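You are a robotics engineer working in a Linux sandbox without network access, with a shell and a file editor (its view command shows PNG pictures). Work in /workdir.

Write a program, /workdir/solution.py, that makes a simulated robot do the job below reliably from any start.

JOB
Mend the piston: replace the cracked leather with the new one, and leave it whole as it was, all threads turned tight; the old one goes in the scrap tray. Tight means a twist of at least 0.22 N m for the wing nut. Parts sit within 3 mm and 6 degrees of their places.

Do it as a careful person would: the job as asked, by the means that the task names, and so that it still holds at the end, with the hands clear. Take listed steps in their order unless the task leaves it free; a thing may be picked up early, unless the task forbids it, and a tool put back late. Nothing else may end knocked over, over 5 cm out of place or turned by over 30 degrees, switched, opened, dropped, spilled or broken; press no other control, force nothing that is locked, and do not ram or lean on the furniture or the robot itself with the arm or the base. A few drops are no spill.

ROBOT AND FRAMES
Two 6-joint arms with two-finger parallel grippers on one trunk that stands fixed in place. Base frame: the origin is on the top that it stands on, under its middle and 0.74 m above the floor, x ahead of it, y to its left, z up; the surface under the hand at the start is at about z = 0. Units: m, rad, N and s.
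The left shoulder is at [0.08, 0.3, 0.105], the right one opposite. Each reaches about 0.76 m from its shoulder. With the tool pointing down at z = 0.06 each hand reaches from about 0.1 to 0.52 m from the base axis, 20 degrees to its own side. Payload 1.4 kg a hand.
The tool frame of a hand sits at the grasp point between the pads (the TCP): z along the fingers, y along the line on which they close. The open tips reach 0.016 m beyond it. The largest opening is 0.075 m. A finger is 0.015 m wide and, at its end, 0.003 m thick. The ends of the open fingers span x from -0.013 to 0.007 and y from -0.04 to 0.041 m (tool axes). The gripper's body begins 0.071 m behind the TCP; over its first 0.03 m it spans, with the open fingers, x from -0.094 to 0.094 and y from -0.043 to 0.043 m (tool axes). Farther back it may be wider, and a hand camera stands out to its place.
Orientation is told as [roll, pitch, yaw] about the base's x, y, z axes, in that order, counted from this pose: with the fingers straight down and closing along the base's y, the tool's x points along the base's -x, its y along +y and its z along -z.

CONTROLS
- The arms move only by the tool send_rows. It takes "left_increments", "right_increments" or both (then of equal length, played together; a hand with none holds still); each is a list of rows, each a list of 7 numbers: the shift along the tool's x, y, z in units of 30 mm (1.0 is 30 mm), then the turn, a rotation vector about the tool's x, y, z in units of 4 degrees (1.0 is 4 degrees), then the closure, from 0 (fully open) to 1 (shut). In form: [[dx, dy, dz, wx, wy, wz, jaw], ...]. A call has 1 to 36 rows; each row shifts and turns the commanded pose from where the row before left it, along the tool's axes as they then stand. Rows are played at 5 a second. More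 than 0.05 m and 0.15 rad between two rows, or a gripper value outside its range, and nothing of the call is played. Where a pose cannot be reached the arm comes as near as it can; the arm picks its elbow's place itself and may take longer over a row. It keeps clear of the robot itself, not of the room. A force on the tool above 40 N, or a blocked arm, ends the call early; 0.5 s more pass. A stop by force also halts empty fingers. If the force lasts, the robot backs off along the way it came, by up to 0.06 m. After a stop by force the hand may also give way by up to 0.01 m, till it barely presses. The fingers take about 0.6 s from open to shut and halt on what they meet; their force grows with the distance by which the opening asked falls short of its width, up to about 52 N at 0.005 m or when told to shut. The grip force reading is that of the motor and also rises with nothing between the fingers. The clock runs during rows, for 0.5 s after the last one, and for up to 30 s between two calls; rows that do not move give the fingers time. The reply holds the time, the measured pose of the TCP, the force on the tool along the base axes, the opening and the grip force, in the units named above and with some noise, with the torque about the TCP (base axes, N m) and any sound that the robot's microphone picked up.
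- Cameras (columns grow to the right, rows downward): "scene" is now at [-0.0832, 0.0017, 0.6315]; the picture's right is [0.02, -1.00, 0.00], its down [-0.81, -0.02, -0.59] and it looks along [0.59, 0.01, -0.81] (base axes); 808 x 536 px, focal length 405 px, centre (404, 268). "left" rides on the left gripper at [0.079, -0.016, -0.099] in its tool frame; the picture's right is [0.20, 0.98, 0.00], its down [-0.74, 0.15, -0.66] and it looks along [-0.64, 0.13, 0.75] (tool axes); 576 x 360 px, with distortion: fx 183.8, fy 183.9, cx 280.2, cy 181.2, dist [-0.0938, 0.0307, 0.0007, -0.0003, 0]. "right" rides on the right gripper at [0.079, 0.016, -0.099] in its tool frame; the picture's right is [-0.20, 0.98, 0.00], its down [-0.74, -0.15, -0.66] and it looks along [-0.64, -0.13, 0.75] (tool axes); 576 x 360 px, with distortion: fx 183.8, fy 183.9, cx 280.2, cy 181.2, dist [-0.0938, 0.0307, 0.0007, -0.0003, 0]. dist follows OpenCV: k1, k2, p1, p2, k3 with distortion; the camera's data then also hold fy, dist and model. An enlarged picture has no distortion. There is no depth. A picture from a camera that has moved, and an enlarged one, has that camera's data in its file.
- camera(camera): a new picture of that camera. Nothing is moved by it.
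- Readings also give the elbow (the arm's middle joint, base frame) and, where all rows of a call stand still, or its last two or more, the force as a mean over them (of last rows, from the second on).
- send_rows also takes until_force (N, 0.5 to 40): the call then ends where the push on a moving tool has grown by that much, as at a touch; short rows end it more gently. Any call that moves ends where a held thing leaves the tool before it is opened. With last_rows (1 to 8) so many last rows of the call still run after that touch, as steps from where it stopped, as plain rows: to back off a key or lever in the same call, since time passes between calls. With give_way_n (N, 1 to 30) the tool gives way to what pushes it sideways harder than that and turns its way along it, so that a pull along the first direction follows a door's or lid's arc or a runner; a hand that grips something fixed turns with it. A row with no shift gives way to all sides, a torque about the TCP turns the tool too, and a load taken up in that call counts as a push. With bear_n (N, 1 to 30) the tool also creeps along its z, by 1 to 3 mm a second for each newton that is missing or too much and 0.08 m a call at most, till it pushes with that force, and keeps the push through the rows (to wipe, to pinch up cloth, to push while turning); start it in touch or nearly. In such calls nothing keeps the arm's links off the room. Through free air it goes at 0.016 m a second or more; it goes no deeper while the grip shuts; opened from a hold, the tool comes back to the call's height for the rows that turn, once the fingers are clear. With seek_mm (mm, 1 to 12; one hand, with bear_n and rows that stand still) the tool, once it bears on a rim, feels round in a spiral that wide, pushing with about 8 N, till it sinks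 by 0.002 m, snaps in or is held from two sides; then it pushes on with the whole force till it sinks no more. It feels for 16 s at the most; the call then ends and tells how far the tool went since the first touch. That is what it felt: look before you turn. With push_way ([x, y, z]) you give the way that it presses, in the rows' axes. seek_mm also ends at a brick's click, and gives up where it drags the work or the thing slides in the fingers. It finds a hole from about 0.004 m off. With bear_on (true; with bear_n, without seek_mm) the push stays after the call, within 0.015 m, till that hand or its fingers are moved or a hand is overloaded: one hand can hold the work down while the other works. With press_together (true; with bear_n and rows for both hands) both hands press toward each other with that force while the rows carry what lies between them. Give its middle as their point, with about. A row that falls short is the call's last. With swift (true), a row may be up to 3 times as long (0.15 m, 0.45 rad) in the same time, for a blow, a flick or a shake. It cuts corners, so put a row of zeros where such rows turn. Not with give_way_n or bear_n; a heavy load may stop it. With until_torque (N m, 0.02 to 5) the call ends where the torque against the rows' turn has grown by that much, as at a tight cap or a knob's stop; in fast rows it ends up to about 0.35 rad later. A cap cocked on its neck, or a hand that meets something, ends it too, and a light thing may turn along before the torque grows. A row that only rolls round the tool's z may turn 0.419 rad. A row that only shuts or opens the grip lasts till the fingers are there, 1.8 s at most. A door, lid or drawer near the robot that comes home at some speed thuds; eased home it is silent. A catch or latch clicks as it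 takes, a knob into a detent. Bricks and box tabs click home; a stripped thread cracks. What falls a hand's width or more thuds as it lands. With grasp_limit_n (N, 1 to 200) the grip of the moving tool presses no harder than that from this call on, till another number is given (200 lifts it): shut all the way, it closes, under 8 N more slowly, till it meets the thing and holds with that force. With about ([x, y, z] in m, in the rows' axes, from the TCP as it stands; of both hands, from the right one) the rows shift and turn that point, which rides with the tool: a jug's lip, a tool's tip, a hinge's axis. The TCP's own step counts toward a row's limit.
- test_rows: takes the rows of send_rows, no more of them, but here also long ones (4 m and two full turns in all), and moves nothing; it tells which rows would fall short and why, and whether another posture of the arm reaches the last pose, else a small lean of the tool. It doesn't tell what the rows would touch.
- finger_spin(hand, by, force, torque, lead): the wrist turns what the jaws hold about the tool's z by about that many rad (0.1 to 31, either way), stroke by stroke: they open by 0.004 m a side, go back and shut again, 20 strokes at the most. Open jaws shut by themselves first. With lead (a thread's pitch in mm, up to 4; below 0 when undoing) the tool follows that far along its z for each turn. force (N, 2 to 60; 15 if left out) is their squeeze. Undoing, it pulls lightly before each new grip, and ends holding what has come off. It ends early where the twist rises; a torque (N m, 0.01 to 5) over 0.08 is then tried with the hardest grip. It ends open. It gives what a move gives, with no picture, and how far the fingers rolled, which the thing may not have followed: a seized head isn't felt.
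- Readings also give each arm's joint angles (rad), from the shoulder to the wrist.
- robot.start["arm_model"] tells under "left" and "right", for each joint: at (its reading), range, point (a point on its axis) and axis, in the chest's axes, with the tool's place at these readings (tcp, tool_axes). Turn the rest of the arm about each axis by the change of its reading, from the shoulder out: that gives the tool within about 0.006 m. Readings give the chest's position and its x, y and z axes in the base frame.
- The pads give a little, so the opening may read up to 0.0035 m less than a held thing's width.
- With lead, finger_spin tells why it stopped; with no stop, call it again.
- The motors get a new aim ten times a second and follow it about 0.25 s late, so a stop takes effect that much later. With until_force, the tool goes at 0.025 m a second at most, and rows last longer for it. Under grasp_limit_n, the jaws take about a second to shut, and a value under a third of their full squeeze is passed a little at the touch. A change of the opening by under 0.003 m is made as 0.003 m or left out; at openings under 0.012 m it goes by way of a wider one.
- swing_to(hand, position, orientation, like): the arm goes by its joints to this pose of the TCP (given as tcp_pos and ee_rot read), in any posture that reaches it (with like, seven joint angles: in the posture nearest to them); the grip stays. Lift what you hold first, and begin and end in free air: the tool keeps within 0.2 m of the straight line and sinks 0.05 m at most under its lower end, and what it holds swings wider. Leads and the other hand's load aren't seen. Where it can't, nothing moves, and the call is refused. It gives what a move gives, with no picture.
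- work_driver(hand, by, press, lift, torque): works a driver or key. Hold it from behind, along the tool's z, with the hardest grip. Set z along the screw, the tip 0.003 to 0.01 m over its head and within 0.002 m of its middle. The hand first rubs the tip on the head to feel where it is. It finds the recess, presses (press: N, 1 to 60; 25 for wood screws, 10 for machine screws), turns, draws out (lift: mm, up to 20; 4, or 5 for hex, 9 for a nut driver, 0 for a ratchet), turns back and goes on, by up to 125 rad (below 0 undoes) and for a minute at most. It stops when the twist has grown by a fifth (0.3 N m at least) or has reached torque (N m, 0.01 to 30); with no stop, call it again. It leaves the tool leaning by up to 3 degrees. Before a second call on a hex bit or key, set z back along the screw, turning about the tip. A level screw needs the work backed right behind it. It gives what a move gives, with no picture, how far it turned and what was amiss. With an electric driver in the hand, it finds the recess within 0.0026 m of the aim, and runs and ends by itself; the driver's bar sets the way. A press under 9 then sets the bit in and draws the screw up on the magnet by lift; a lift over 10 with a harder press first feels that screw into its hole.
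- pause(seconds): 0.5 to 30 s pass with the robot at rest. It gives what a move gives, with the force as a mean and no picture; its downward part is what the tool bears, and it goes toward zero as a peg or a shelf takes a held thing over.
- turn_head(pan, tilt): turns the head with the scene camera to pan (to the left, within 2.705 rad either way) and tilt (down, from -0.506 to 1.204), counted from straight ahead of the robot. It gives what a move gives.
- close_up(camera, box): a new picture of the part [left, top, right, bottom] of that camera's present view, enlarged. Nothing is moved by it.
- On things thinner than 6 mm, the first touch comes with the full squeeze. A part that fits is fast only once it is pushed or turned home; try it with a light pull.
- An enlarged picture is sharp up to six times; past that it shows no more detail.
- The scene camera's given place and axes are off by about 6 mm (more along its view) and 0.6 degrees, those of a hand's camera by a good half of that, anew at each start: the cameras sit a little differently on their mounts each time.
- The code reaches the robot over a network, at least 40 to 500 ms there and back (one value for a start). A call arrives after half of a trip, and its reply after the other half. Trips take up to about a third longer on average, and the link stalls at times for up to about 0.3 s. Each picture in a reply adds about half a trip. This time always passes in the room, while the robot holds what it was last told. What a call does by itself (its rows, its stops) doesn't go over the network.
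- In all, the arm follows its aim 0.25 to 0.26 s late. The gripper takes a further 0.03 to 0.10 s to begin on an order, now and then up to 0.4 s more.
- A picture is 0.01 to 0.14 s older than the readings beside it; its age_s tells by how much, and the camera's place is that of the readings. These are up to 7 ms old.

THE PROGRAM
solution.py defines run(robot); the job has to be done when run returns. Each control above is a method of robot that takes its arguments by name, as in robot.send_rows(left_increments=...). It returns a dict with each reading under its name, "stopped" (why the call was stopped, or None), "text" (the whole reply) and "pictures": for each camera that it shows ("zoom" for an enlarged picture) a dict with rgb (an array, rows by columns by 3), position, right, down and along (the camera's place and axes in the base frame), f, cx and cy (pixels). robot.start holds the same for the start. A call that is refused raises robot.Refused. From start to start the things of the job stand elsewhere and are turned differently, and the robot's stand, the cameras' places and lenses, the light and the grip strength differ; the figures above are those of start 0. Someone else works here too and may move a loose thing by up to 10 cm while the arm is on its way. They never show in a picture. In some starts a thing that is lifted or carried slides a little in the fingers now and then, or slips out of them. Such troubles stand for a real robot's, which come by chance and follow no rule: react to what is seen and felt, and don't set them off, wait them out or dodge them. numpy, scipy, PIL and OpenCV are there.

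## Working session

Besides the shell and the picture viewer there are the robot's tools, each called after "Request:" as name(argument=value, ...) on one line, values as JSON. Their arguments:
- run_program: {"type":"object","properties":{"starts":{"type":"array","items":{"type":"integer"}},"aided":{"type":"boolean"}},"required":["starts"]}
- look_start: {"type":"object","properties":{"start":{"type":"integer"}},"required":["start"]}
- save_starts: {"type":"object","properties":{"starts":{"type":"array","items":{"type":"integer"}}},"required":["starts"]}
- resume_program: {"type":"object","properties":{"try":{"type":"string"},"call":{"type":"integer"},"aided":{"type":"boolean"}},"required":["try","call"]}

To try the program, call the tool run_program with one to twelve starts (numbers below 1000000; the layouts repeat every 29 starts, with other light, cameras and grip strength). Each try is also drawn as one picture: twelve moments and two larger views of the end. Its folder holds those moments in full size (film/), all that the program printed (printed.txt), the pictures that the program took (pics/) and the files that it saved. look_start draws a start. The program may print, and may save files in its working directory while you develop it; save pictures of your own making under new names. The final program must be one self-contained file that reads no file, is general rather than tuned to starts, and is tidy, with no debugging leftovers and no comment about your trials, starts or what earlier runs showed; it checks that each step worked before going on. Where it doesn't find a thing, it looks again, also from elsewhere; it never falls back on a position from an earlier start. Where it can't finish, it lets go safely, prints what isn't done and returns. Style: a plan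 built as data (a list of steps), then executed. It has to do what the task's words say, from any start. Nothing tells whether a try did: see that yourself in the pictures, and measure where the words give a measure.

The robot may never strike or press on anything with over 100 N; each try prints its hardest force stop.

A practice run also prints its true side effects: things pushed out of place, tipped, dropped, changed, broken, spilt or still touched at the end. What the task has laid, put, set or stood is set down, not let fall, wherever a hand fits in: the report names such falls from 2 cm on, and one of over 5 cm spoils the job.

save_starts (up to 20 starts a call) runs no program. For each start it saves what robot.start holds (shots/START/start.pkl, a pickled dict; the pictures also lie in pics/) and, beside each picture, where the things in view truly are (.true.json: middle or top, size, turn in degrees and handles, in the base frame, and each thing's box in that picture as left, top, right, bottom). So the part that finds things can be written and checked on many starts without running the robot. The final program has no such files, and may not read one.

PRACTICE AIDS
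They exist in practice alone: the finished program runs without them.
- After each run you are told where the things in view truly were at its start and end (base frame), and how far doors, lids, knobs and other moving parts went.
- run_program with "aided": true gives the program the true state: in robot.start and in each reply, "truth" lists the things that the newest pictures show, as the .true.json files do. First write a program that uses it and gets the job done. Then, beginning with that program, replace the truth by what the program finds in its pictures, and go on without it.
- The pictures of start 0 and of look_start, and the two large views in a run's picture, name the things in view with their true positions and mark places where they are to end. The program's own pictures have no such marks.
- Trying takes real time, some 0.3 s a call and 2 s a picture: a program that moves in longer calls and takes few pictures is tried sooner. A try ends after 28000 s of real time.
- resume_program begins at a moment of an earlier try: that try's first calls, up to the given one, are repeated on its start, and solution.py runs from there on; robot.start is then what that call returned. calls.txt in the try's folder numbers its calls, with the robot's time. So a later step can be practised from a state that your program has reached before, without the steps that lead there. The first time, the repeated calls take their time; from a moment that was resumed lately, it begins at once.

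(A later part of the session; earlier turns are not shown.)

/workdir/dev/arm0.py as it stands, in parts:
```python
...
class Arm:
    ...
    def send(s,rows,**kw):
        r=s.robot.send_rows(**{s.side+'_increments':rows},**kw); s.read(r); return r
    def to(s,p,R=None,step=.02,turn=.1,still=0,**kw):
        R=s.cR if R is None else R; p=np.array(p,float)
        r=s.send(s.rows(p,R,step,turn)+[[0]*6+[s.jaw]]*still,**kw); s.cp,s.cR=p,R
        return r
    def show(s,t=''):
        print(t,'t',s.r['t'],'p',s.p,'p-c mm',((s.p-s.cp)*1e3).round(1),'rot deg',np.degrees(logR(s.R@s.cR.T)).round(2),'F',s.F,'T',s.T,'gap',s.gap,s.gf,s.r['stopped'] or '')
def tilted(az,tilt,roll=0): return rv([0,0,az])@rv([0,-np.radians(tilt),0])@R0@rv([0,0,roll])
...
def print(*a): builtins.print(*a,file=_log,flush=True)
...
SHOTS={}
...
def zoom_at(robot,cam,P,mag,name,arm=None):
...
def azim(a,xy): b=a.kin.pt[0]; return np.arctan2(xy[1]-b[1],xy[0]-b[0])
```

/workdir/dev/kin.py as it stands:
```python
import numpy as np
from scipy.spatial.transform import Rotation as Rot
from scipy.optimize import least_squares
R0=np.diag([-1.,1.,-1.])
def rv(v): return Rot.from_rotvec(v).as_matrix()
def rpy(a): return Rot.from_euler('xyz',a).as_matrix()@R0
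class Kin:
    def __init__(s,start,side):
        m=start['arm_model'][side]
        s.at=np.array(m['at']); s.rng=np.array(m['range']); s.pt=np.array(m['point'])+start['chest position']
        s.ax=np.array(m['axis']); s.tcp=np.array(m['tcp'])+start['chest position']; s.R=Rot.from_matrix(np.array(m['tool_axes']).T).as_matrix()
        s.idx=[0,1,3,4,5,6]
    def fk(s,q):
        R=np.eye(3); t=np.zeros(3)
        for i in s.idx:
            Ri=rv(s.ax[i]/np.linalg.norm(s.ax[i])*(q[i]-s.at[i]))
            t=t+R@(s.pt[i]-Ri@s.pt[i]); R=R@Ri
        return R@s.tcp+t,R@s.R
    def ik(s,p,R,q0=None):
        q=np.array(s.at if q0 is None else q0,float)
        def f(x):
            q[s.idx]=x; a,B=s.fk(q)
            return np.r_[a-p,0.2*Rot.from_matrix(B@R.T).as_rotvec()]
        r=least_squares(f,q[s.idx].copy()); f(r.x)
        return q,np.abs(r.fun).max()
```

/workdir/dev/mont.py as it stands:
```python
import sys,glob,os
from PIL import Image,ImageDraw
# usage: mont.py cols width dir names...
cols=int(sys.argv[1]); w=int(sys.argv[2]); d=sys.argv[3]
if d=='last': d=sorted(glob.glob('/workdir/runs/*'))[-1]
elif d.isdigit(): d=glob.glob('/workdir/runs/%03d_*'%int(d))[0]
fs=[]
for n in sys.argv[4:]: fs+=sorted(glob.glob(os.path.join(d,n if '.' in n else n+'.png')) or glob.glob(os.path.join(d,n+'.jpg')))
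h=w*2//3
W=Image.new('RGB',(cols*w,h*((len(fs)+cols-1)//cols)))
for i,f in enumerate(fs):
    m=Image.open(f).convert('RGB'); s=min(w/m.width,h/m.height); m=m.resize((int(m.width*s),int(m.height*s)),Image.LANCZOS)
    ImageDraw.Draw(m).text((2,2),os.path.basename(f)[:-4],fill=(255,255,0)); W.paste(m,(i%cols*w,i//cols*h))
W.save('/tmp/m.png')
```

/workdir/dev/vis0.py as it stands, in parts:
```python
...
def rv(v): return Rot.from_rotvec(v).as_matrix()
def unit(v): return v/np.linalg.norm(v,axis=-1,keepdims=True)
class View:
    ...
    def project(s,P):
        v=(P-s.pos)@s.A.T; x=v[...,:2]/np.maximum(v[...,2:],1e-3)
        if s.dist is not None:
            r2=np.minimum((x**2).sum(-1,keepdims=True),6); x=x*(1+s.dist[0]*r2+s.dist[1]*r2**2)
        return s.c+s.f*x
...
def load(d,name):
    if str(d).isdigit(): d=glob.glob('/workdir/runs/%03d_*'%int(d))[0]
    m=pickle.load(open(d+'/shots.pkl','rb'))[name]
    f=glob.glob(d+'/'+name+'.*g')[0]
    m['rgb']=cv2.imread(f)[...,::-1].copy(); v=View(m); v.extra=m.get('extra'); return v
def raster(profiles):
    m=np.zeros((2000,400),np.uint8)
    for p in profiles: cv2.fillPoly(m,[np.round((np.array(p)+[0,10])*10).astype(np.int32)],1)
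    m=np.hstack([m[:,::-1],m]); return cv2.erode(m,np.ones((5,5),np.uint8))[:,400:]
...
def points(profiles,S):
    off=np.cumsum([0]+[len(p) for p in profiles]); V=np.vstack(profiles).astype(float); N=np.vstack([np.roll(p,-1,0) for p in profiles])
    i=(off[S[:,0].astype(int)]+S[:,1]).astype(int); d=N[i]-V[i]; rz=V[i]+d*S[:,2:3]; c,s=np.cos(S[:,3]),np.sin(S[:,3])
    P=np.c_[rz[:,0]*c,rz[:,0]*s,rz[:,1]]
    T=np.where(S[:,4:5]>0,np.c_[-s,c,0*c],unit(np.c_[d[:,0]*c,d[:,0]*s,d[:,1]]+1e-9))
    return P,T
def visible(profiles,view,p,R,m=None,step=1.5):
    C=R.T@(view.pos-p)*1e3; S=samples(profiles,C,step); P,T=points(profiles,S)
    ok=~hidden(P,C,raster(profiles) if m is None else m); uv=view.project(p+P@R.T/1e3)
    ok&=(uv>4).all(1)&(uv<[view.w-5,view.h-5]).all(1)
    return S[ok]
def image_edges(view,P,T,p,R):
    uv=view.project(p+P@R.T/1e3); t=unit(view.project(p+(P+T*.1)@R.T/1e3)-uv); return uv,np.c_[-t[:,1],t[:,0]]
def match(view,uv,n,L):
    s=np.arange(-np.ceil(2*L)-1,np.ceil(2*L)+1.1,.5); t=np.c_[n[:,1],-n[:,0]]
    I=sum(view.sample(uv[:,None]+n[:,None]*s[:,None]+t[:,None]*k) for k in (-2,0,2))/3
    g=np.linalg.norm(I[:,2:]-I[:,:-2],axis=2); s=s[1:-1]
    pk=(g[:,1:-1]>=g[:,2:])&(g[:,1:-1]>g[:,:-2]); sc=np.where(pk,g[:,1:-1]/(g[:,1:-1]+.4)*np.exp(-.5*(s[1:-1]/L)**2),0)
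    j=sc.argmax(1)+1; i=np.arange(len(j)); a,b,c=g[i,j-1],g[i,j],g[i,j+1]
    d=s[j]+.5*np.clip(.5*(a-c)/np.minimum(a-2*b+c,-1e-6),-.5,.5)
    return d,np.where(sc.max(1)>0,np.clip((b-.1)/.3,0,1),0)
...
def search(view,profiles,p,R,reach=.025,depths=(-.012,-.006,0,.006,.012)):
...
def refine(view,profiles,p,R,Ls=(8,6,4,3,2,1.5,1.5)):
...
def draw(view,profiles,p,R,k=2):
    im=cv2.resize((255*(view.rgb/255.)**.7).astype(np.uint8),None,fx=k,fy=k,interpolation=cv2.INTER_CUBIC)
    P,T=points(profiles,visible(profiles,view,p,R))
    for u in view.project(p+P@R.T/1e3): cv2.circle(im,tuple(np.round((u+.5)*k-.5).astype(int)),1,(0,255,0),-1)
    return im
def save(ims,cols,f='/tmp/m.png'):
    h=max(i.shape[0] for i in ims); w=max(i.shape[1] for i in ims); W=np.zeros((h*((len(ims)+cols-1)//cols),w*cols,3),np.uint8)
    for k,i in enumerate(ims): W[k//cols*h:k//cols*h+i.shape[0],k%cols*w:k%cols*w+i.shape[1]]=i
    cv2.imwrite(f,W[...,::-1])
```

View /tmp/m.png

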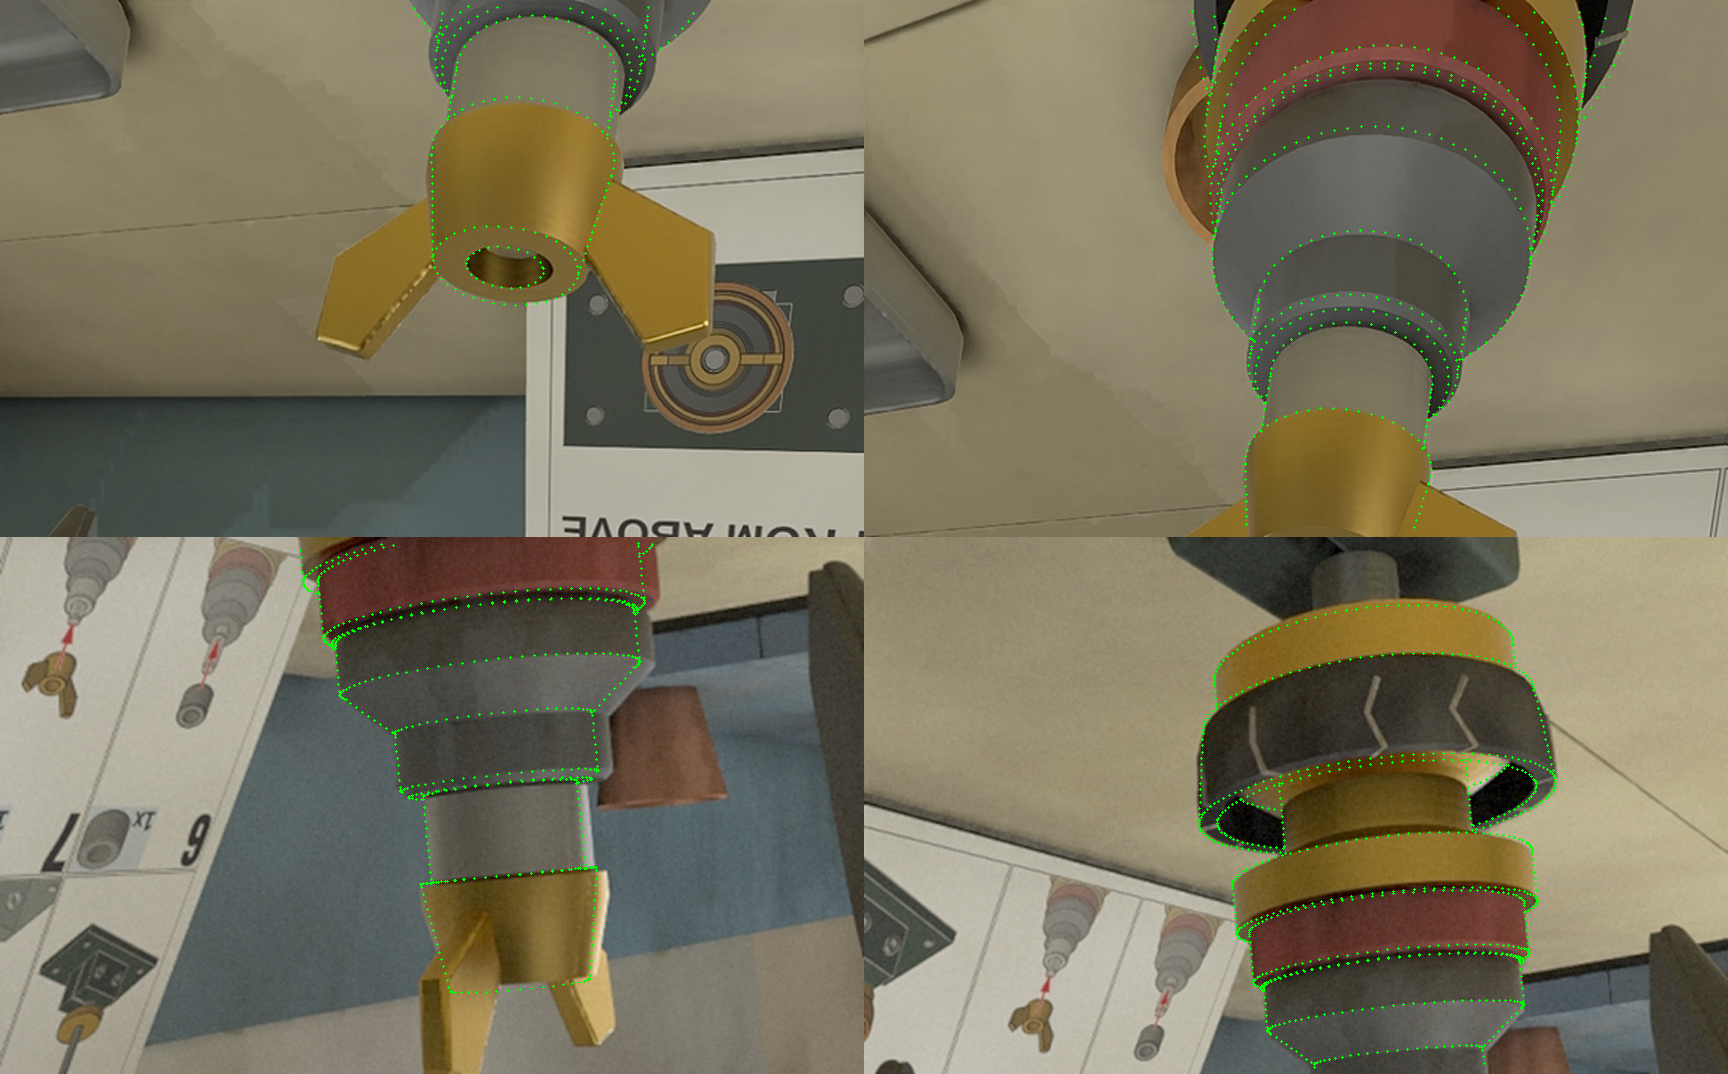

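```bash
cd /workdir/dev; cat >> vis0.py <<'E'
def bundle(groups,par,free,Ls=(5,4,3,2,2,1.5,1.5,1.2,1.2)):
    """groups: list of dict(views,model(par)->profiles,p,R)"""
    for L in Ls:
        obs=[]
        for g in groups:
            pr=g['model'](par); m=raster(pr)
            for v in g['views']:
                S=visible(pr,v,g['p'],g['R'],m,1.); P,T=points(pr,S); uv,n=image_edges(v,P,T,g['p'],g['R']); d,w=match(v,uv,n,L)
                obs.append((g,v,S,uv+n*d[:,None],n,np.sqrt(w)))
        def state(x):
            q=dict(par); q.update({k:par[k]+x[i] for i,k in enumerate(free)}); out={}
            for j,g in enumerate(groups):
                y=x[len(free)+5*j:][:5]; out[id(g)]=(g['p']+y[:3]/1e3,g['R']@rv([y[3]/100,y[4]/100,0]),g['model'](q))
            return q,out
        def f(x):
            q,o=state(x); r=[x*.3]
            for g,v,S,u,n,w in obs:
                p,R,pr=o[id(g)]; r.append(((v.project(p+points(pr,S)[0]@R.T/1e3)-u)*n).sum(1)*w)
            return np.concatenate(r)
        x=least_squares(f,np.zeros(len(free)+5*len(groups)),loss='cauchy',f_scale=L/2.5,max_nfev=6).x
        q,o=state(x); par.update(q)
        for g in groups: g['p'],g['R']=o[id(g)][:2]
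    return par
E
cat > g2.py <<'E'
from vis0 import *
np.set_printoptions(precision=2,suppress=True,linewidth=150)
par=dict(fz=58,fr=24,lr0=26.5,lz1=75,lr1=28.2,lr2=28.5,lri=25.5,lz=81,sr0=23,sz0=75,sn=15,sz1=91,sr=24,dr=22,dc=1,dcr=1,wr=20.5,wz0=116,wr1=13.5,wz1=121,wc=1,wcr=1,cr=10.5,nr=12,nz0=146,nr0=12,nr1=10,nz=157,nh=5.5,d0=99,w0=108,c0=130,n0=142)
def model(q):
    globals().update(q)
    return [[(0,fz),(fr,fz),(fr,66),(0,66)],
 [(5.5,66),(lr0,66),(lr2,lz),(lri,lz),(24,69),(5.5,69)],
 [(5.5,69),(sr0,69),(sr0,sz0),(sn,sz0),(sn,sz1),(sr,sz1),(sr,d0),(5.5,d0)],
 [(5.5,d0),(dr,d0),(dr,w0-dc),(dr-dcr,w0),(5.5,w0)],
 [(5.5,w0),(wr,w0),(wr,wz0),(wr1,wz1),(wr1,c0-wc),(wr1-wcr,c0),(5.5,c0)],
 [(5.5,c0),(cr,c0),(cr,n0),(5.5,n0)],
 [(nh,n0),(nr,n0),(nr0,nz0),(nr1,nz),(nh,nz)]]
G=[]
for ns in (['l1'],['l5','l3','l4'],['r3','r2','r1'],['s1']):
    vs=[load(5,n) for n in ns]; v=vs[0]; R=np.eye(3)
    sc,p=search(v,model(par),np.array([.29,.15,0]),R,depths=np.arange(-.024,.025,.004)); p,R,q=refine(v,model(par),p,R)
    G.append(dict(views=vs,model=model,p=p,R=R))
bundle(G,par,[k for k in par if k not in('sr','n0')],(8,8,6,5,4,3,2,2,1.5,1.5))
print({k:round(float(v),2) for k,v in par.items()})
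for g in G: print((g['p']+g['R'][:,2]*.15-[.29,.15,.15])*1e3,np.degrees(g['R'][:2,2]))
save([draw(v,model(par),g['p'],g['R'],1.5) for g in G[1:3] for v in g['views'][1:]],2)
E
time python3 g2.py
```

```text
{'fz': 56.87, 'fr': 24.03, 'lr0': 26.49, 'lz1': 75.0, 'lr1': 28.2, 'lr2': 28.63, 'lri': 25.47, 'lz': 80.12, 'sr0': 22.57, 'sz0': 74.87, 'sn': 15.23, 'sz1': 91.61, 'sr': 24.0, 'dr': 21.79, 'dc': -0.39, 'dcr': 0.39, 'wr': 20.54, 'wz0': 115.85, 'wr1': 14.07, 'wz1': 121.95, 'wc': 1.12, 'wcr': 1.01, 'cr': 10.55, 'nr': 12.1, 'nz0': 142.0, 'nr0': 12.13, 'nr1': 9.56, 'nz': 155.0, 'nh': 5.29, 'd0': 98.86, 'w0': 108.04, 'c0': 130.05, 'n0': 142.0}
[-4.04 10.34 -0.49] [ 3.08 -0.58]
[-1.72  9.7  -6.66] [ 2.63 -1.06]
[-8.04  5.18 19.86] [ 2.06 -4.04]
[-6.88 -1.01 -0.74] [-0.15  0.26]
real	0m13.126s
user	0m18.304s
sys	0m0.480s
```

View /tmp/m.png

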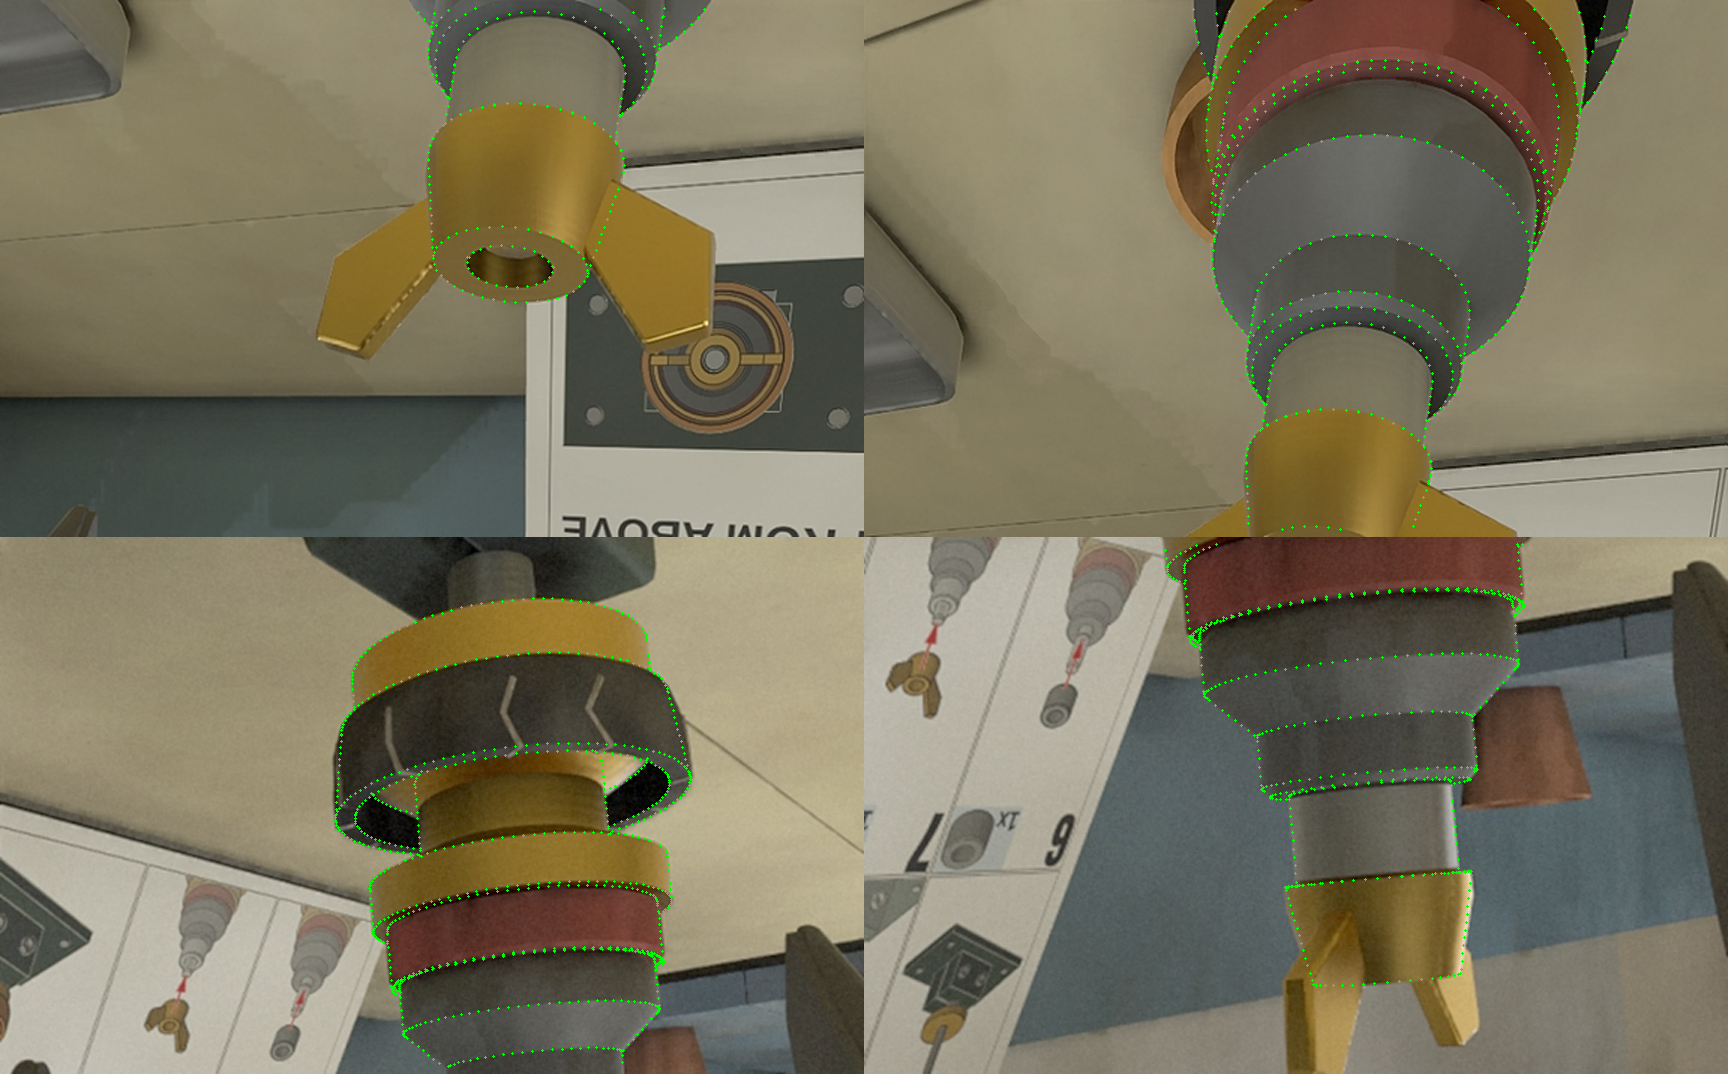

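```bash
cd /workdir/dev; cat > e3.py <<'E'
def run(robot):
    a=Arm(robot,'left'); b=Arm(robot,'right')
    for arm in (a,b):
      s=arm.side
      arm.to(arm.cp+[-.08,.04*np.sign(arm.cp[1]),.02],tilted(0,-0))
      for i,j in enumerate((0,.5,1)):
        arm.jaw=j; arm.to(arm.cp,still=4); arm.show()
        r=zoom_at(robot,s,arm.p+arm.R[:,2]*-.005,3,s[0]+'%d'%i,arm); SHOTS[s[0]+'%d'%i]['extra']['gap']=arm.gap
      zoom_at(robot,s,arm.p+arm.R[:,2]*0.005,6,s[0]+'3',arm)
      arm.jaw=0; arm.to(arm.cp,still=4)
    a.to([.3,.2,.2],tilted(-1,60),still=2)
    zoom_at(robot,'scene',a.p,6,'s0')
    a.to([.3,.2,.2],tilted(-1,60,1.2),still=2)
    zoom_at(robot,'scene',a.p,6,'s1')
E
cat kin.py arm0.py e3.py > ../solution.py
```

```text
(no output)
```

Request:
run_program(starts=[5])

```text
start 5: the program ran to its end; ended at 36 s after 22 calls; force stops 0; side effects: none; picture: runs/006_start5/film.png
truly, at the start (base frame, m): new leather middle [0.255, 0.073, 0.008], turned 143.0 degrees; brass valve seat middle [0.29, -0.05, 0.084], turned -90.0 degrees; red valve disc middle [0.29, -0.05, 0.104], turned -90.0 degrees; iron valve weight middle [0.29, -0.05, 0.119], turned -90.0 degrees; steel collar middle [0.29, -0.05, 0.136], turned -90.0 degrees; wing nut middle [0.29, -0.05, 0.154], turned -90.0 degrees; cracked leather middle [0.29, -0.05, 0.073], turned -90.0 degrees; scrap top [0.25, -0.314, 0.004], turned -135.0 degrees; scrap tray middle [0.25, -0.314, 0.012], turned -135.0 degrees; piston leaflet middle [0.559, -0.028, 0.133], turned -84.0 degrees; seedling pot middle [0.65, -0.64, 0.043], turned 0.0 degrees
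truly, at the end (base frame, m): new leather middle [0.255, 0.073, 0.008], turned 143.0 degrees; brass valve seat middle [0.29, -0.05, 0.084], turned -90.0 degrees; red valve disc middle [0.29, -0.05, 0.104], turned -90.0 degrees; iron valve weight middle [0.29, -0.05, 0.119], turned -90.0 degrees; steel collar middle [0.29, -0.05, 0.136], turned -90.0 degrees; wing nut middle [0.29, -0.05, 0.154], turned -90.0 degrees; cracked leather middle [0.29, -0.05, 0.073], turned -90.0 degrees; scrap top [0.25, -0.314, 0.004], turned -135.0 degrees; scrap tray middle [0.25, -0.314, 0.012], turned -135.0 degrees; piston leaflet middle [0.559, -0.028, 0.133], turned -84.0 degrees
```

```bash
cd /workdir; cat $(ls -d runs/* | tail -1)/log.txt | cut -c1-200; python3 dev/mont.py 3 576 last l0 l1 l2 r0 r1 r3 s0 s1 l3; python3 -c "
from PIL import Image
Image.open('/tmp/m.png').point(lambda v:int(255*(v/255)**.55)).save('/tmp/m.png')"
```

```text
 t 3.6 p [0.3185 0.3344 0.1454] p-c mm [ 1.3 -1.1  0.3] rot deg [-0.29  0.57  0.23] F [1.8 1.2 1.4] T [ 0.01 -0.01 -0.01] gap 0.075 0.1 
 t 6.5 p [0.3179 0.3345 0.1454] p-c mm [ 0.7 -1.   0.3] rot deg [-0.29  0.46  0.23] F [1.  0.1 1. ] T [0.02 0.04 0.03] gap 0.038 0.0 
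 t 9.2 p [0.3175 0.3342 0.1448] p-c mm [ 0.3 -1.3 -0.3] rot deg [-0.29  0.4   0.17] F [2.  0.1 1.1] T [0.   0.05 0.01] gap 0.0 40.7 
 t 16.7 p [ 0.3187 -0.3331  0.1455] p-c mm [2.5 2.4 1. ] rot deg [ 0.11  0.11 -0.11] F [ 2.2 -0.3  1.5] T [ 0.02 -0.01 -0.01] gap 0.075 0.1 
 t 19.9 p [ 0.3185 -0.3341  0.1457] p-c mm [2.3 1.4 1.2] rot deg [ 0.11  0.11 -0.29] F [ 1.3 -0.1  1.7] T [-0.01 -0.03 -0.01] gap 0.038 0.1 
 t 23.1 p [ 0.3184 -0.3342  0.1457] p-c mm [2.2 1.3 1.2] rot deg [ 0.11  0.11 -0.29] F [1.2 1.2 0.3] T [-0.01 -0.02 -0.02] gap 0.0 40.5 
```

View /tmp/m.png

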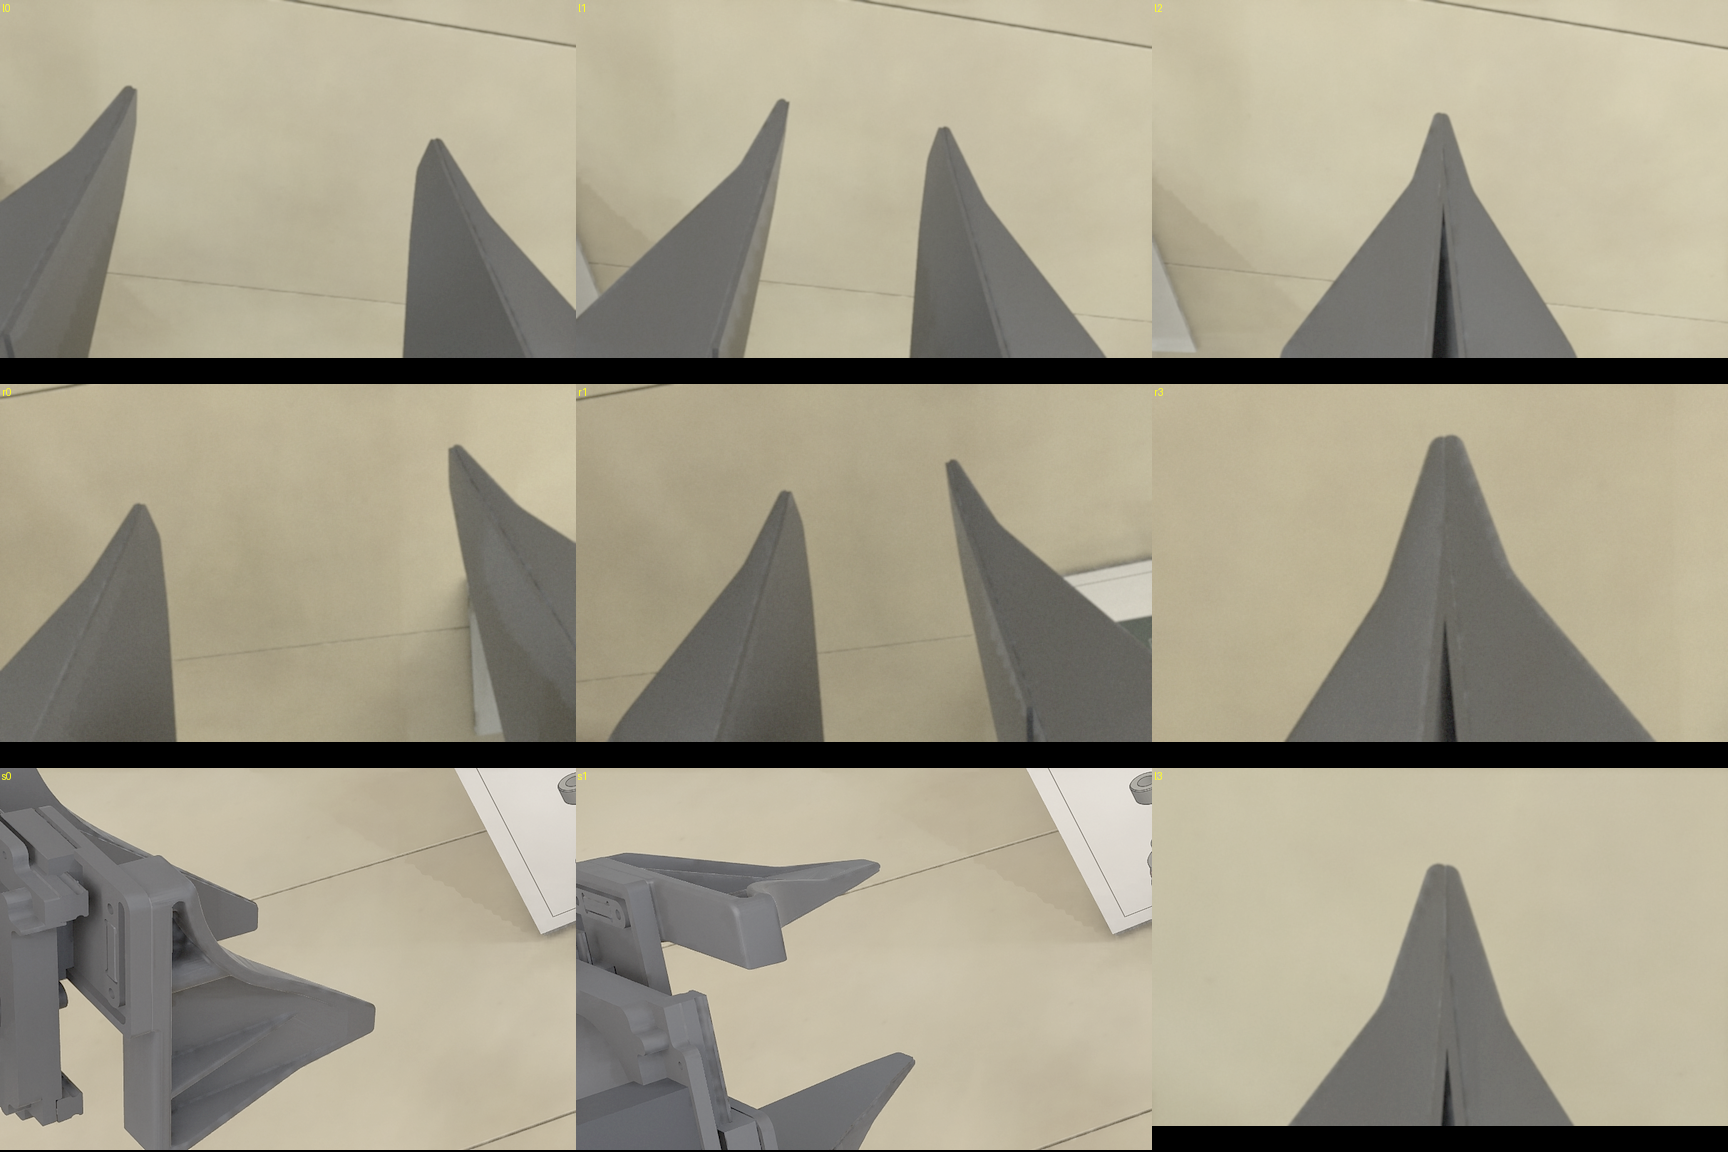

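```bash
cd /workdir/dev; cat > g3.py <<'E'
from vis0 import *
np.set_printoptions(precision=2,suppress=True,linewidth=150)
def lines(L,n=14):
    P=[];T=[]
    for a,b in L:
        a,b=np.array(a,float),np.array(b,float); t=np.linspace(.12,.88,n)[:,None]; P.append(a+(b-a)*t); T.append(np.tile(unit(b-a),(n,1)))
    return np.vstack(P),np.vstack(T)
def model(x,gap,far):
    w,t0,x1,t1,z1,x2,t2,xq=x; L=[]
    for s in (-1,1):
        y=lambda t:s*(gap/2+t)
        L+=[((-3+w,y(t0),16),(x1,y(t1),z1)),((x1,y(t1),z1),(x2,y(t2),-22)),((-3+w,y(0),16),(-3+w,y(t0),16))]
        if far: L+=[((-3-w,y(0),16),(xq,y(0),-22)),((-3-w,y(0),16),(-3+w,y(0),16))]
    return lines(L)
def tri(v,uvs,gap):
    R,p=v.extra['R'],v.extra['p']; o=R.T@(v.pos-p)*1e3
    d=[R.T@(v.A.T@np.r_[(np.array(u)-v.c)/v.f,1]) for u in uvs]
    return o,d
v=load(6,'l0')
for uvs,g in (([(134,88),(434,139)],75),([(136,122),(417,168)],75)):
    o,d=tri(v,uvs,g); t=np.linalg.lstsq(np.c_[-d[0],d[1]],[0,g,0],rcond=None)[0]; print(o+d[0]*t[0],o+d[1]*t[1])
x=np.r_[3.5,1.5,8,6,-3,14,18,-22,0,0,0,0,0,0,0,0,0,0,0,0.]
V=[(load(6,s+str(i)),k,(75,38,0,0)[i],i==0) for k,s in enumerate('lr') for i in range(4)]
def pose(v,x,k): 
    R,p=v.extra['R'],v.extra['p']; return p+R@x[8+3*k:11+3*k]/1e3,R@rv(x[14+3*k:17+3*k]/1e3)
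for L in (25,20,15,10,8,6,4,3,2,2,1.5):
    obs=[]
    for v,k,g,far in V:
        P,T=model(x[:8],g,far); uv,n=image_edges(v,P,T,*pose(v,x,k)); d,w=match(v,uv,n,L); obs.append((uv+n*d[:,None],n,w))
    x0=x.copy()
    def f(x):
        r=[(x-x0)*.3,x[14:]/3]
        for (v,k,g,far),(u,n,w) in zip(V,obs):
            p,R=pose(v,x,k); r.append(((v.project(p+model(x[:8],g,far)[0]@R.T/1e3)-u)*n).sum(1)*w)
        return np.concatenate(r)
    x=least_squares(f,x,loss='cauchy',f_scale=L/2).x
print(x)
ims=[]
for v,k,g,far in V[::4]+V[1::4]:
    im=(255*(v.rgb/255.)**.6).astype(np.uint8); p,R=pose(v,x,k)
    for u in v.project(p+model(x[:8],g,far)[0]@R.T/1e3): cv2.circle(im,tuple(np.round(u).astype(int)),1,(0,255,0),-1)
    ims.append(im)
save(ims,2)
E
python3 g3.py
```

```text
[  6.41 -39.01  10.49] [ 6.61 35.99 10.62]
[ -4.94 -38.82  12.73] [-4.86 36.18 12.79]
[  6.8    1.75   5.65   6.36 -13.29   6.02   9.76 -37.34   2.01  -1.45  -3.94  10.82   3.31  -4.29  -4.9   -0.79  -3.92   8.59   4.72  10.25]
```

View /tmp/m.png

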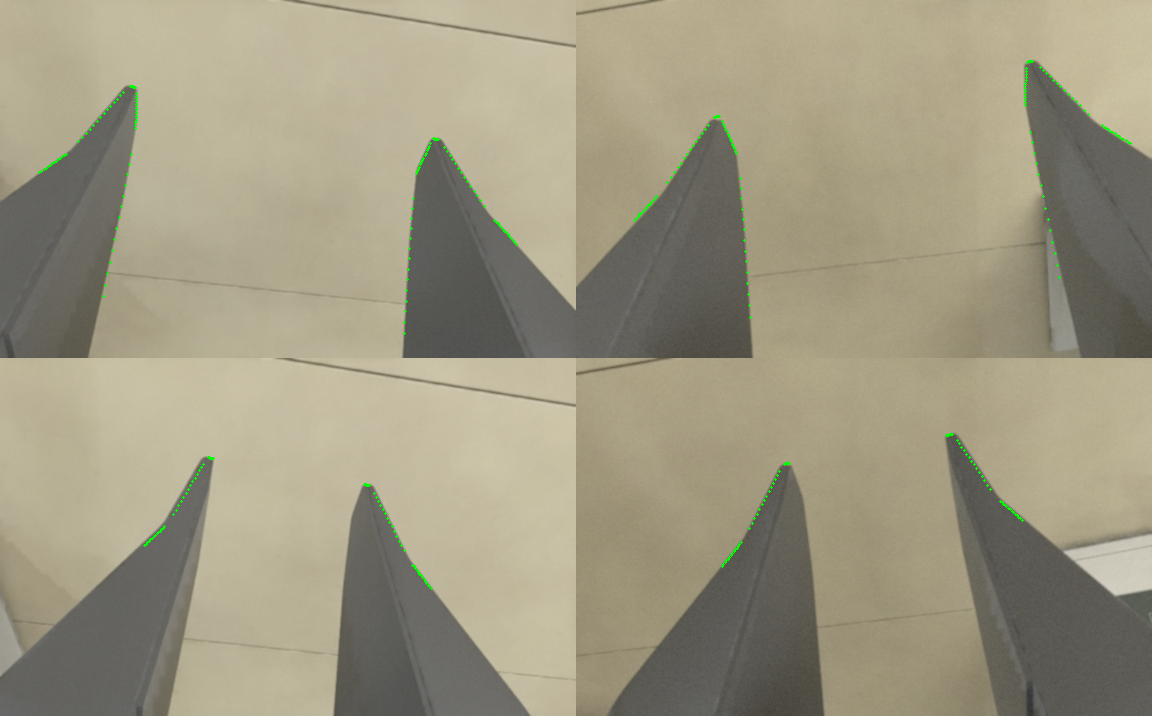

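```bash
cd /workdir/dev; cat > g4.py <<'E'
from vis0 import *
from kin import rpy
np.set_printoptions(precision=2,suppress=True,linewidth=150)
def apex(v,u0,W):
    k=8; x0,y0=int(u0[0]-W),int(u0[1]-W)
    g=cv2.resize(v.rgb[y0:y0+2*W,x0:x0+2*W].astype(np.float32).mean(2),None,fx=k,fy=k,interpolation=cv2.INTER_CUBIC)
    lo,hi=np.percentile(g,[5,60]); m=(g<(lo+hi)/2).astype(np.uint8); n,lab,st,_=cv2.connectedComponentsWithStats(m)
    j=1+st[1:,4].argmax(); ys,xs=np.nonzero(lab==j); s=ys<ys.min()+k*.7
    return np.array([x0+(xs[s].mean()+.5)/k-.5,y0+(ys.min()+.5)/k-.5])
for side in ('left','right'):
  out=[]
  for i in range(29):
    s=pickle.load(open(f'../shots/{i}/start.pkl','rb')); v=View(s['pictures'][side]); p=np.array(s[side+'_tcp_pos']); R=rpy(s[side+'_ee_rot'])
    d=[]
    for sg in (-1,1):
        u=apex(v,v.project(p+R@[.003,sg*.038,.014]),14)
        x=cv2.undistortPoints(u.reshape(1,1,2),np.array([[v.f,0,v.c[0]],[0,s['pictures'][side]['fy'],v.c[1]],[0,0,1]]),np.array(v.dist,float)).ravel()
        d.append(R.T@v.A.T@np.r_[x,1])
    o=R.T@(v.pos-p)*1e3; t,res=np.linalg.lstsq(np.c_[-d[0],d[1]],[0,77,0],rcond=None)[:2]
    out.append(np.r_[o+(d[0]*t[0]+d[1]*t[1])/2,np.sqrt(res)])
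  out=np.array(out); g=out[:,3]<1.5; print(side,g.sum(),out[g].mean(0),out[g].std(0),np.median(out,0),abs(out[g]-out[g].mean(0)).max(0),o, R.T@v.A.T)
E
python3 g4.py
```

```text
left 27 [ 7.76 -0.82 12.6   0.24] [3.86 2.6  3.19 0.17] [ 7.7  -0.4  12.86  0.26] [7.51 5.57 6.92 0.4 ] [ 76.4  -16.79 -98.88] [[ 0.2  -0.74 -0.64]
 [ 0.98  0.15  0.13]
 [-0.   -0.66  0.75]]
right 29 [ 7.09  1.02 11.99  0.25] [3.5  2.24 3.15 0.21] [ 7.31  1.27 12.18  0.2 ] [8.06 5.14 6.12 0.52] [  80.07   15.55 -101.18] [[-0.2  -0.74 -0.64]
 [ 0.98 -0.15 -0.13]
 [-0.   -0.66  0.75]]
```

```bash
cd /workdir/dev; sed -i 's/out.append(np.r_\[o+(d\[0\]\*t\[0\]+d\[1\]\*t\[1\])\/2,np.sqrt(res)\])/out.append(np.r_[o+(d[0]*t[0]+d[1]*t[1])\/2,np.sqrt(res),(d[0]*t[0]+d[1]*t[1])\/2,o,np.degrees(Rot.from_matrix(R.T@v.A.T).as_rotvec()),v.f,v.c])/; s/,np.median(out,0).*/,sep="\\n")/' g4.py; python3 g4.py
```

```text
left
27
[  7.76  -0.82  12.6    0.24 -71.19  15.87 111.73  78.95 -16.69 -99.14 -34.33 -27.97  74.73 183.8  279.7  180.7 ]
[3.86 2.6  3.19 0.17 2.91 2.14 3.15 1.82 1.4  0.18 0.06 0.07 0.06 0.   0.   0.  ]
right
29
[   7.09    1.02   11.99    0.25  -72.07  -15.36  112.88   79.16   16.39 -100.89  -29.48  -36.25   96.84  183.8   279.7   180.7 ]
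[3.5  2.24 3.15 0.21 3.39 2.12 3.24 0.62 0.65 0.32 0.07 0.07 0.05 0.   0.   0.  ]
```

```bash
cd /workdir/dev; cat > g3.py <<'E'
from vis0 import *
np.set_printoptions(precision=2,suppress=True,linewidth=150)
def lines(L,n=14):
    P=[];T=[]
    for a,b in L:
        a,b=np.array(a,float),np.array(b,float); t=np.linspace(.15,.85,n)[:,None]; P.append(a+(b-a)*t); T.append(np.tile(unit(b-a),(n,1)))
    return np.vstack(P),np.vstack(T)
def tri(obs):
    A=[];b=[]
    for n,u,s,g in obs:
        v=load(6,n); R,p=v.extra['R'],v.extra['p']; o=R.T@(v.pos-p)*1e3; d=unit(R.T@(v.A.T@np.r_[(np.array(u)-v.c)/v.f,1]))
        N=np.eye(3)-np.outer(d,d); A.append(N@np.array([[1,0,0,0],[0,s,0,1],[0,0,1,0]])); b.append(N@(o-[0,s*g/2,0]))
    x,r=np.linalg.lstsq(np.vstack(A),np.concatenate(b),rcond=None)[:2]; print(x,r,o)
tri([('l0',(129,86),-1,75),('l0',(438,138),1,75),('l1',(207,99),-1,38),('l1',(369,127),1,38)])
tri([('l0',(73,150),-1,75),('l0',(489,213),1,75),('l1',(165,165),-1,38),('l1',(410,203),1,38)])
tri([('l0',(136.5,122),-1,75),('l0',(417,168),1,75),('l1',(352,160),1,38)])
def model(x,gap,far):
    t0,x1,t1,z1,xf,zf,xq,t2,x2=x; L=[]
    for s in (-1,1):
        y=lambda t:s*(gap/2+t)
        L+=[((7.4,y(t0),12.3),(x1,y(t1),z1)),((x1,y(t1),z1),(x2,y(t2),-20)),((7.4,y(0),12.3),(7.4,y(t0),12.3))]
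        if far: L+=[((xf,y(0),zf),(xq,y(0),-10)),((xf,y(0),zf),(7.4,y(0),12.3))]
    return lines(L)
x=np.r_[1.5,10,6,-5,-4,14.5,-17,16,14,-1,-1.5,-1.8,8,3,-1.8,0,0,0,0,0,0.]
V=[(load(6,s+str(i)),k,(75,38,0,0)[i],i==0) for k,s in enumerate('lr') for i in range(4)]
def pose(v,x,k): 
    R,p=v.extra['R'],v.extra['p']; return p+R@x[9+3*k:12+3*k]/1e3,R@rv(x[15+3*k:18+3*k]/1e3)
for L in (20,15,10,8,6,4,3,2,2,1.5):
    obs=[]
    for v,k,g,far in V:
        P,T=model(x[:9],g,far); uv,n=image_edges(v,P,T,*pose(v,x,k)); d,w=match(v,uv,n,L); obs.append((uv+n*d[:,None],n,w))
    x0=x.copy()
    def f(x):
        r=[(x-x0)*.5,x[15:]/3]
        for (v,k,g,far),(u,n,w) in zip(V,obs):
            p,R=pose(v,x,k); r.append(((v.project(p+model(x[:9],g,far)[0]@R.T/1e3)-u)*n).sum(1)*w)
        return np.concatenate(r)
    x=least_squares(f,x,loss='cauchy',f_scale=L/2).x
print(x)
for v,k,g,far in V:
    P,T=model(x[:9],g,far); uv,n=image_edges(v,P,T,*pose(v,x,k)); d,w=match(v,uv,n,3); print(d.reshape(-1,14).mean(1))
E
python3 g3.py
```

```text
[ 5.83  1.59 12.12 -1.48] [0.11] [ 77.46 -16.89 -99.4 ]
[  4.56   7.86 -13.16  -0.84] [0.31] [ 77.46 -16.89 -99.4 ]
[-5.79  0.27 13.55 -1.12] [0.41] [ 77.46 -16.89 -99.4 ]
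[  1.74   8.65   6.3  -15.8   -4.13  14.7  -24.44   7.65   9.1   -1.08  -1.46  -1.01   7.67   3.26  -1.3   -4.09  -2.01  -4.58   9.41   2.02   9.86]
[ 1.28  0.2  -0.25 -0.22  0.43 -0.13  0.51 -0.45  0.21 -0.82]
[ 4.03  3.54 -0.9  -1.06 -0.69 -0.05]
[-0.4  -0.23 -0.39  0.21  0.16  0.25]
[-0.1   0.11 -0.6   0.02  0.03 -0.11]
[-0.63 -1.8  -2.7   0.36 -1.02  0.01  1.37  0.46  0.01 -0.78]
[ 1.45  0.96 -1.29 -2.51 -1.74  0.28]
[-0.59 -0.18  0.06  0.03  0.22 -0.09]
[-0.39  0.29  0.93 -0.4   0.11 -0.68]
```

```bash
cd /workdir/dev; cat > e4.py <<'E'
def run(robot):
    rng=np.random.default_rng(0); D=[]
    for side,sg in (('left',1),('right',-1)):
      a=Arm(robot,side); k=a.kin
      for P in ([.33,.36*sg,.19],[.42,.38*sg,.05]):
        a.to(P,tilted(azim(a,P),20)); q0=k.ik(a.cp,a.cR)[0]
        s=np.array([1,1,0,1,1,1,1.])
        seq=list(np.arange(0,.041,.008))+list(np.arange(.032,-.041,-.008))+list(np.arange(-.032,.001,.008))
        for x in seq:
            qc=q0+s*x*[1,-1,0,1,-1,1,1]; a.to(*k.fk(qc),still=1); qm=k.ik(a.p,a.R,qc)[0]; D.append(np.r_[x,(qc-qm)[k.idx]*[1,-1,1,-1,1,1]])
        d=np.array(D[-len(seq):])*1e3
        print(side,P); 
        for i in (3,4,5,6,7,8,9,10,13,14,15,19,20): print(d[i].round(1))
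    a.to(a.cp+[0,0,.05]); r=a.send([[0,0,.1,0,0,0,0]]*36,until_force=5); print(r['text']); 
    r=a.send([[0,0,0,0,0,0,0]]*3); a.show()
    r=robot.test_rows(right_increments=[[0,0,-3,0,0,0,0]]*4); print(r['text'])
E
cat kin.py arm0.py e4.py > ../solution.py
```

```text
(no output)
```

Request:
run_program(starts=[0,33])

```text
start 0: the program ran to its end; ended at 121 s after 92 calls; force stops 0; side effects: none; picture: runs/007_start0/film.png
truly, at the start (base frame, m): new leather middle [0.374, 0.094, 0.008], turned -98.0 degrees; brass valve seat middle [0.29, 0.15, 0.084], turned -90.0 degrees; red valve disc middle [0.29, 0.15, 0.104], turned -90.0 degrees; iron valve weight middle [0.29, 0.15, 0.119], turned -90.0 degrees; steel collar middle [0.29, 0.15, 0.136], turned -90.0 degrees; wing nut middle [0.29, 0.15, 0.154], turned -90.0 degrees; cracked leather middle [0.29, 0.15, 0.073], turned -90.0 degrees; scrap top [0.37, -0.1, 0.004], turned -90.0 degrees; piston leaflet middle [0.614, 0.278, 0.133], turned -91.0 degrees; scrap tray middle [0.37, -0.1, 0.012], turned -90.0 degrees; seedling pot middle [0.65, -0.44, 0.043], turned 0.0 degrees
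truly, at the end (base frame, m): new leather middle [0.374, 0.094, 0.008], turned -98.0 degrees; brass valve seat middle [0.29, 0.15, 0.084], turned -90.0 degrees; red valve disc middle [0.29, 0.15, 0.104], turned -90.0 degrees; iron valve weight middle [0.29, 0.15, 0.119], turned -90.0 degrees; steel collar middle [0.29, 0.15, 0.136], turned -90.0 degrees; wing nut middle [0.29, 0.15, 0.154], turned -90.0 degrees; cracked leather middle [0.29, 0.15, 0.073], turned -90.0 degrees; scrap top [0.37, -0.1, 0.004], turned -90.0 degrees; seedling pot middle [0.65, -0.44, 0.043], turned 0.0 degrees; piston leaflet middle [0.614, 0.278, 0.133], turned -91.0 degrees; scrap tray middle [0.37, -0.1, 0.012], turned -90.0 degrees

start 33: the program ran to its end; ended at 101 s after 92 calls; force stops 0; side effects: none; picture: runs/007_start33/film.png
truly, at the start (base frame, m): new leather middle [0.172, 0.151, 0.008], turned 138.0 degrees; brass valve seat middle [0.29, 0.15, 0.084], turned -90.0 degrees; red valve disc middle [0.29, 0.15, 0.104], turned -90.0 degrees; iron valve weight middle [0.29, 0.15, 0.119], turned -90.0 degrees; steel collar middle [0.29, 0.15, 0.136], turned -90.0 degrees; wing nut middle [0.29, 0.15, 0.154], turned -90.0 degrees; cracked leather middle [0.29, 0.15, 0.073], turned -90.0 degrees; scrap top [0.37, -0.1, 0.004], turned -90.0 degrees; piston leaflet middle [0.571, 0.173, 0.133], turned -96.0 degrees; scrap tray middle [0.37, -0.1, 0.012], turned -90.0 degrees; seedling pot middle [0.65, -0.44, 0.043], turned 0.0 degrees
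truly, at the end (base frame, m): new leather middle [0.172, 0.151, 0.008], turned 138.0 degrees; brass valve seat middle [0.29, 0.15, 0.084], turned -90.0 degrees; red valve disc middle [0.29, 0.15, 0.104], turned -90.0 degrees; iron valve weight middle [0.29, 0.15, 0.119], turned -90.0 degrees; steel collar middle [0.29, 0.15, 0.136], turned -90.0 degrees; wing nut middle [0.29, 0.15, 0.154], turned -90.0 degrees; cracked leather middle [0.29, 0.15, 0.073], turned -90.0 degrees; scrap top [0.37, -0.1, 0.004], turned -90.0 degrees; seedling pot middle [0.65, -0.44, 0.043], turned 0.0 degrees; piston leaflet middle [0.571, 0.173, 0.133], turned -96.0 degrees; scrap tray middle [0.37, -0.1, 0.012], turned -90.0 degrees
```

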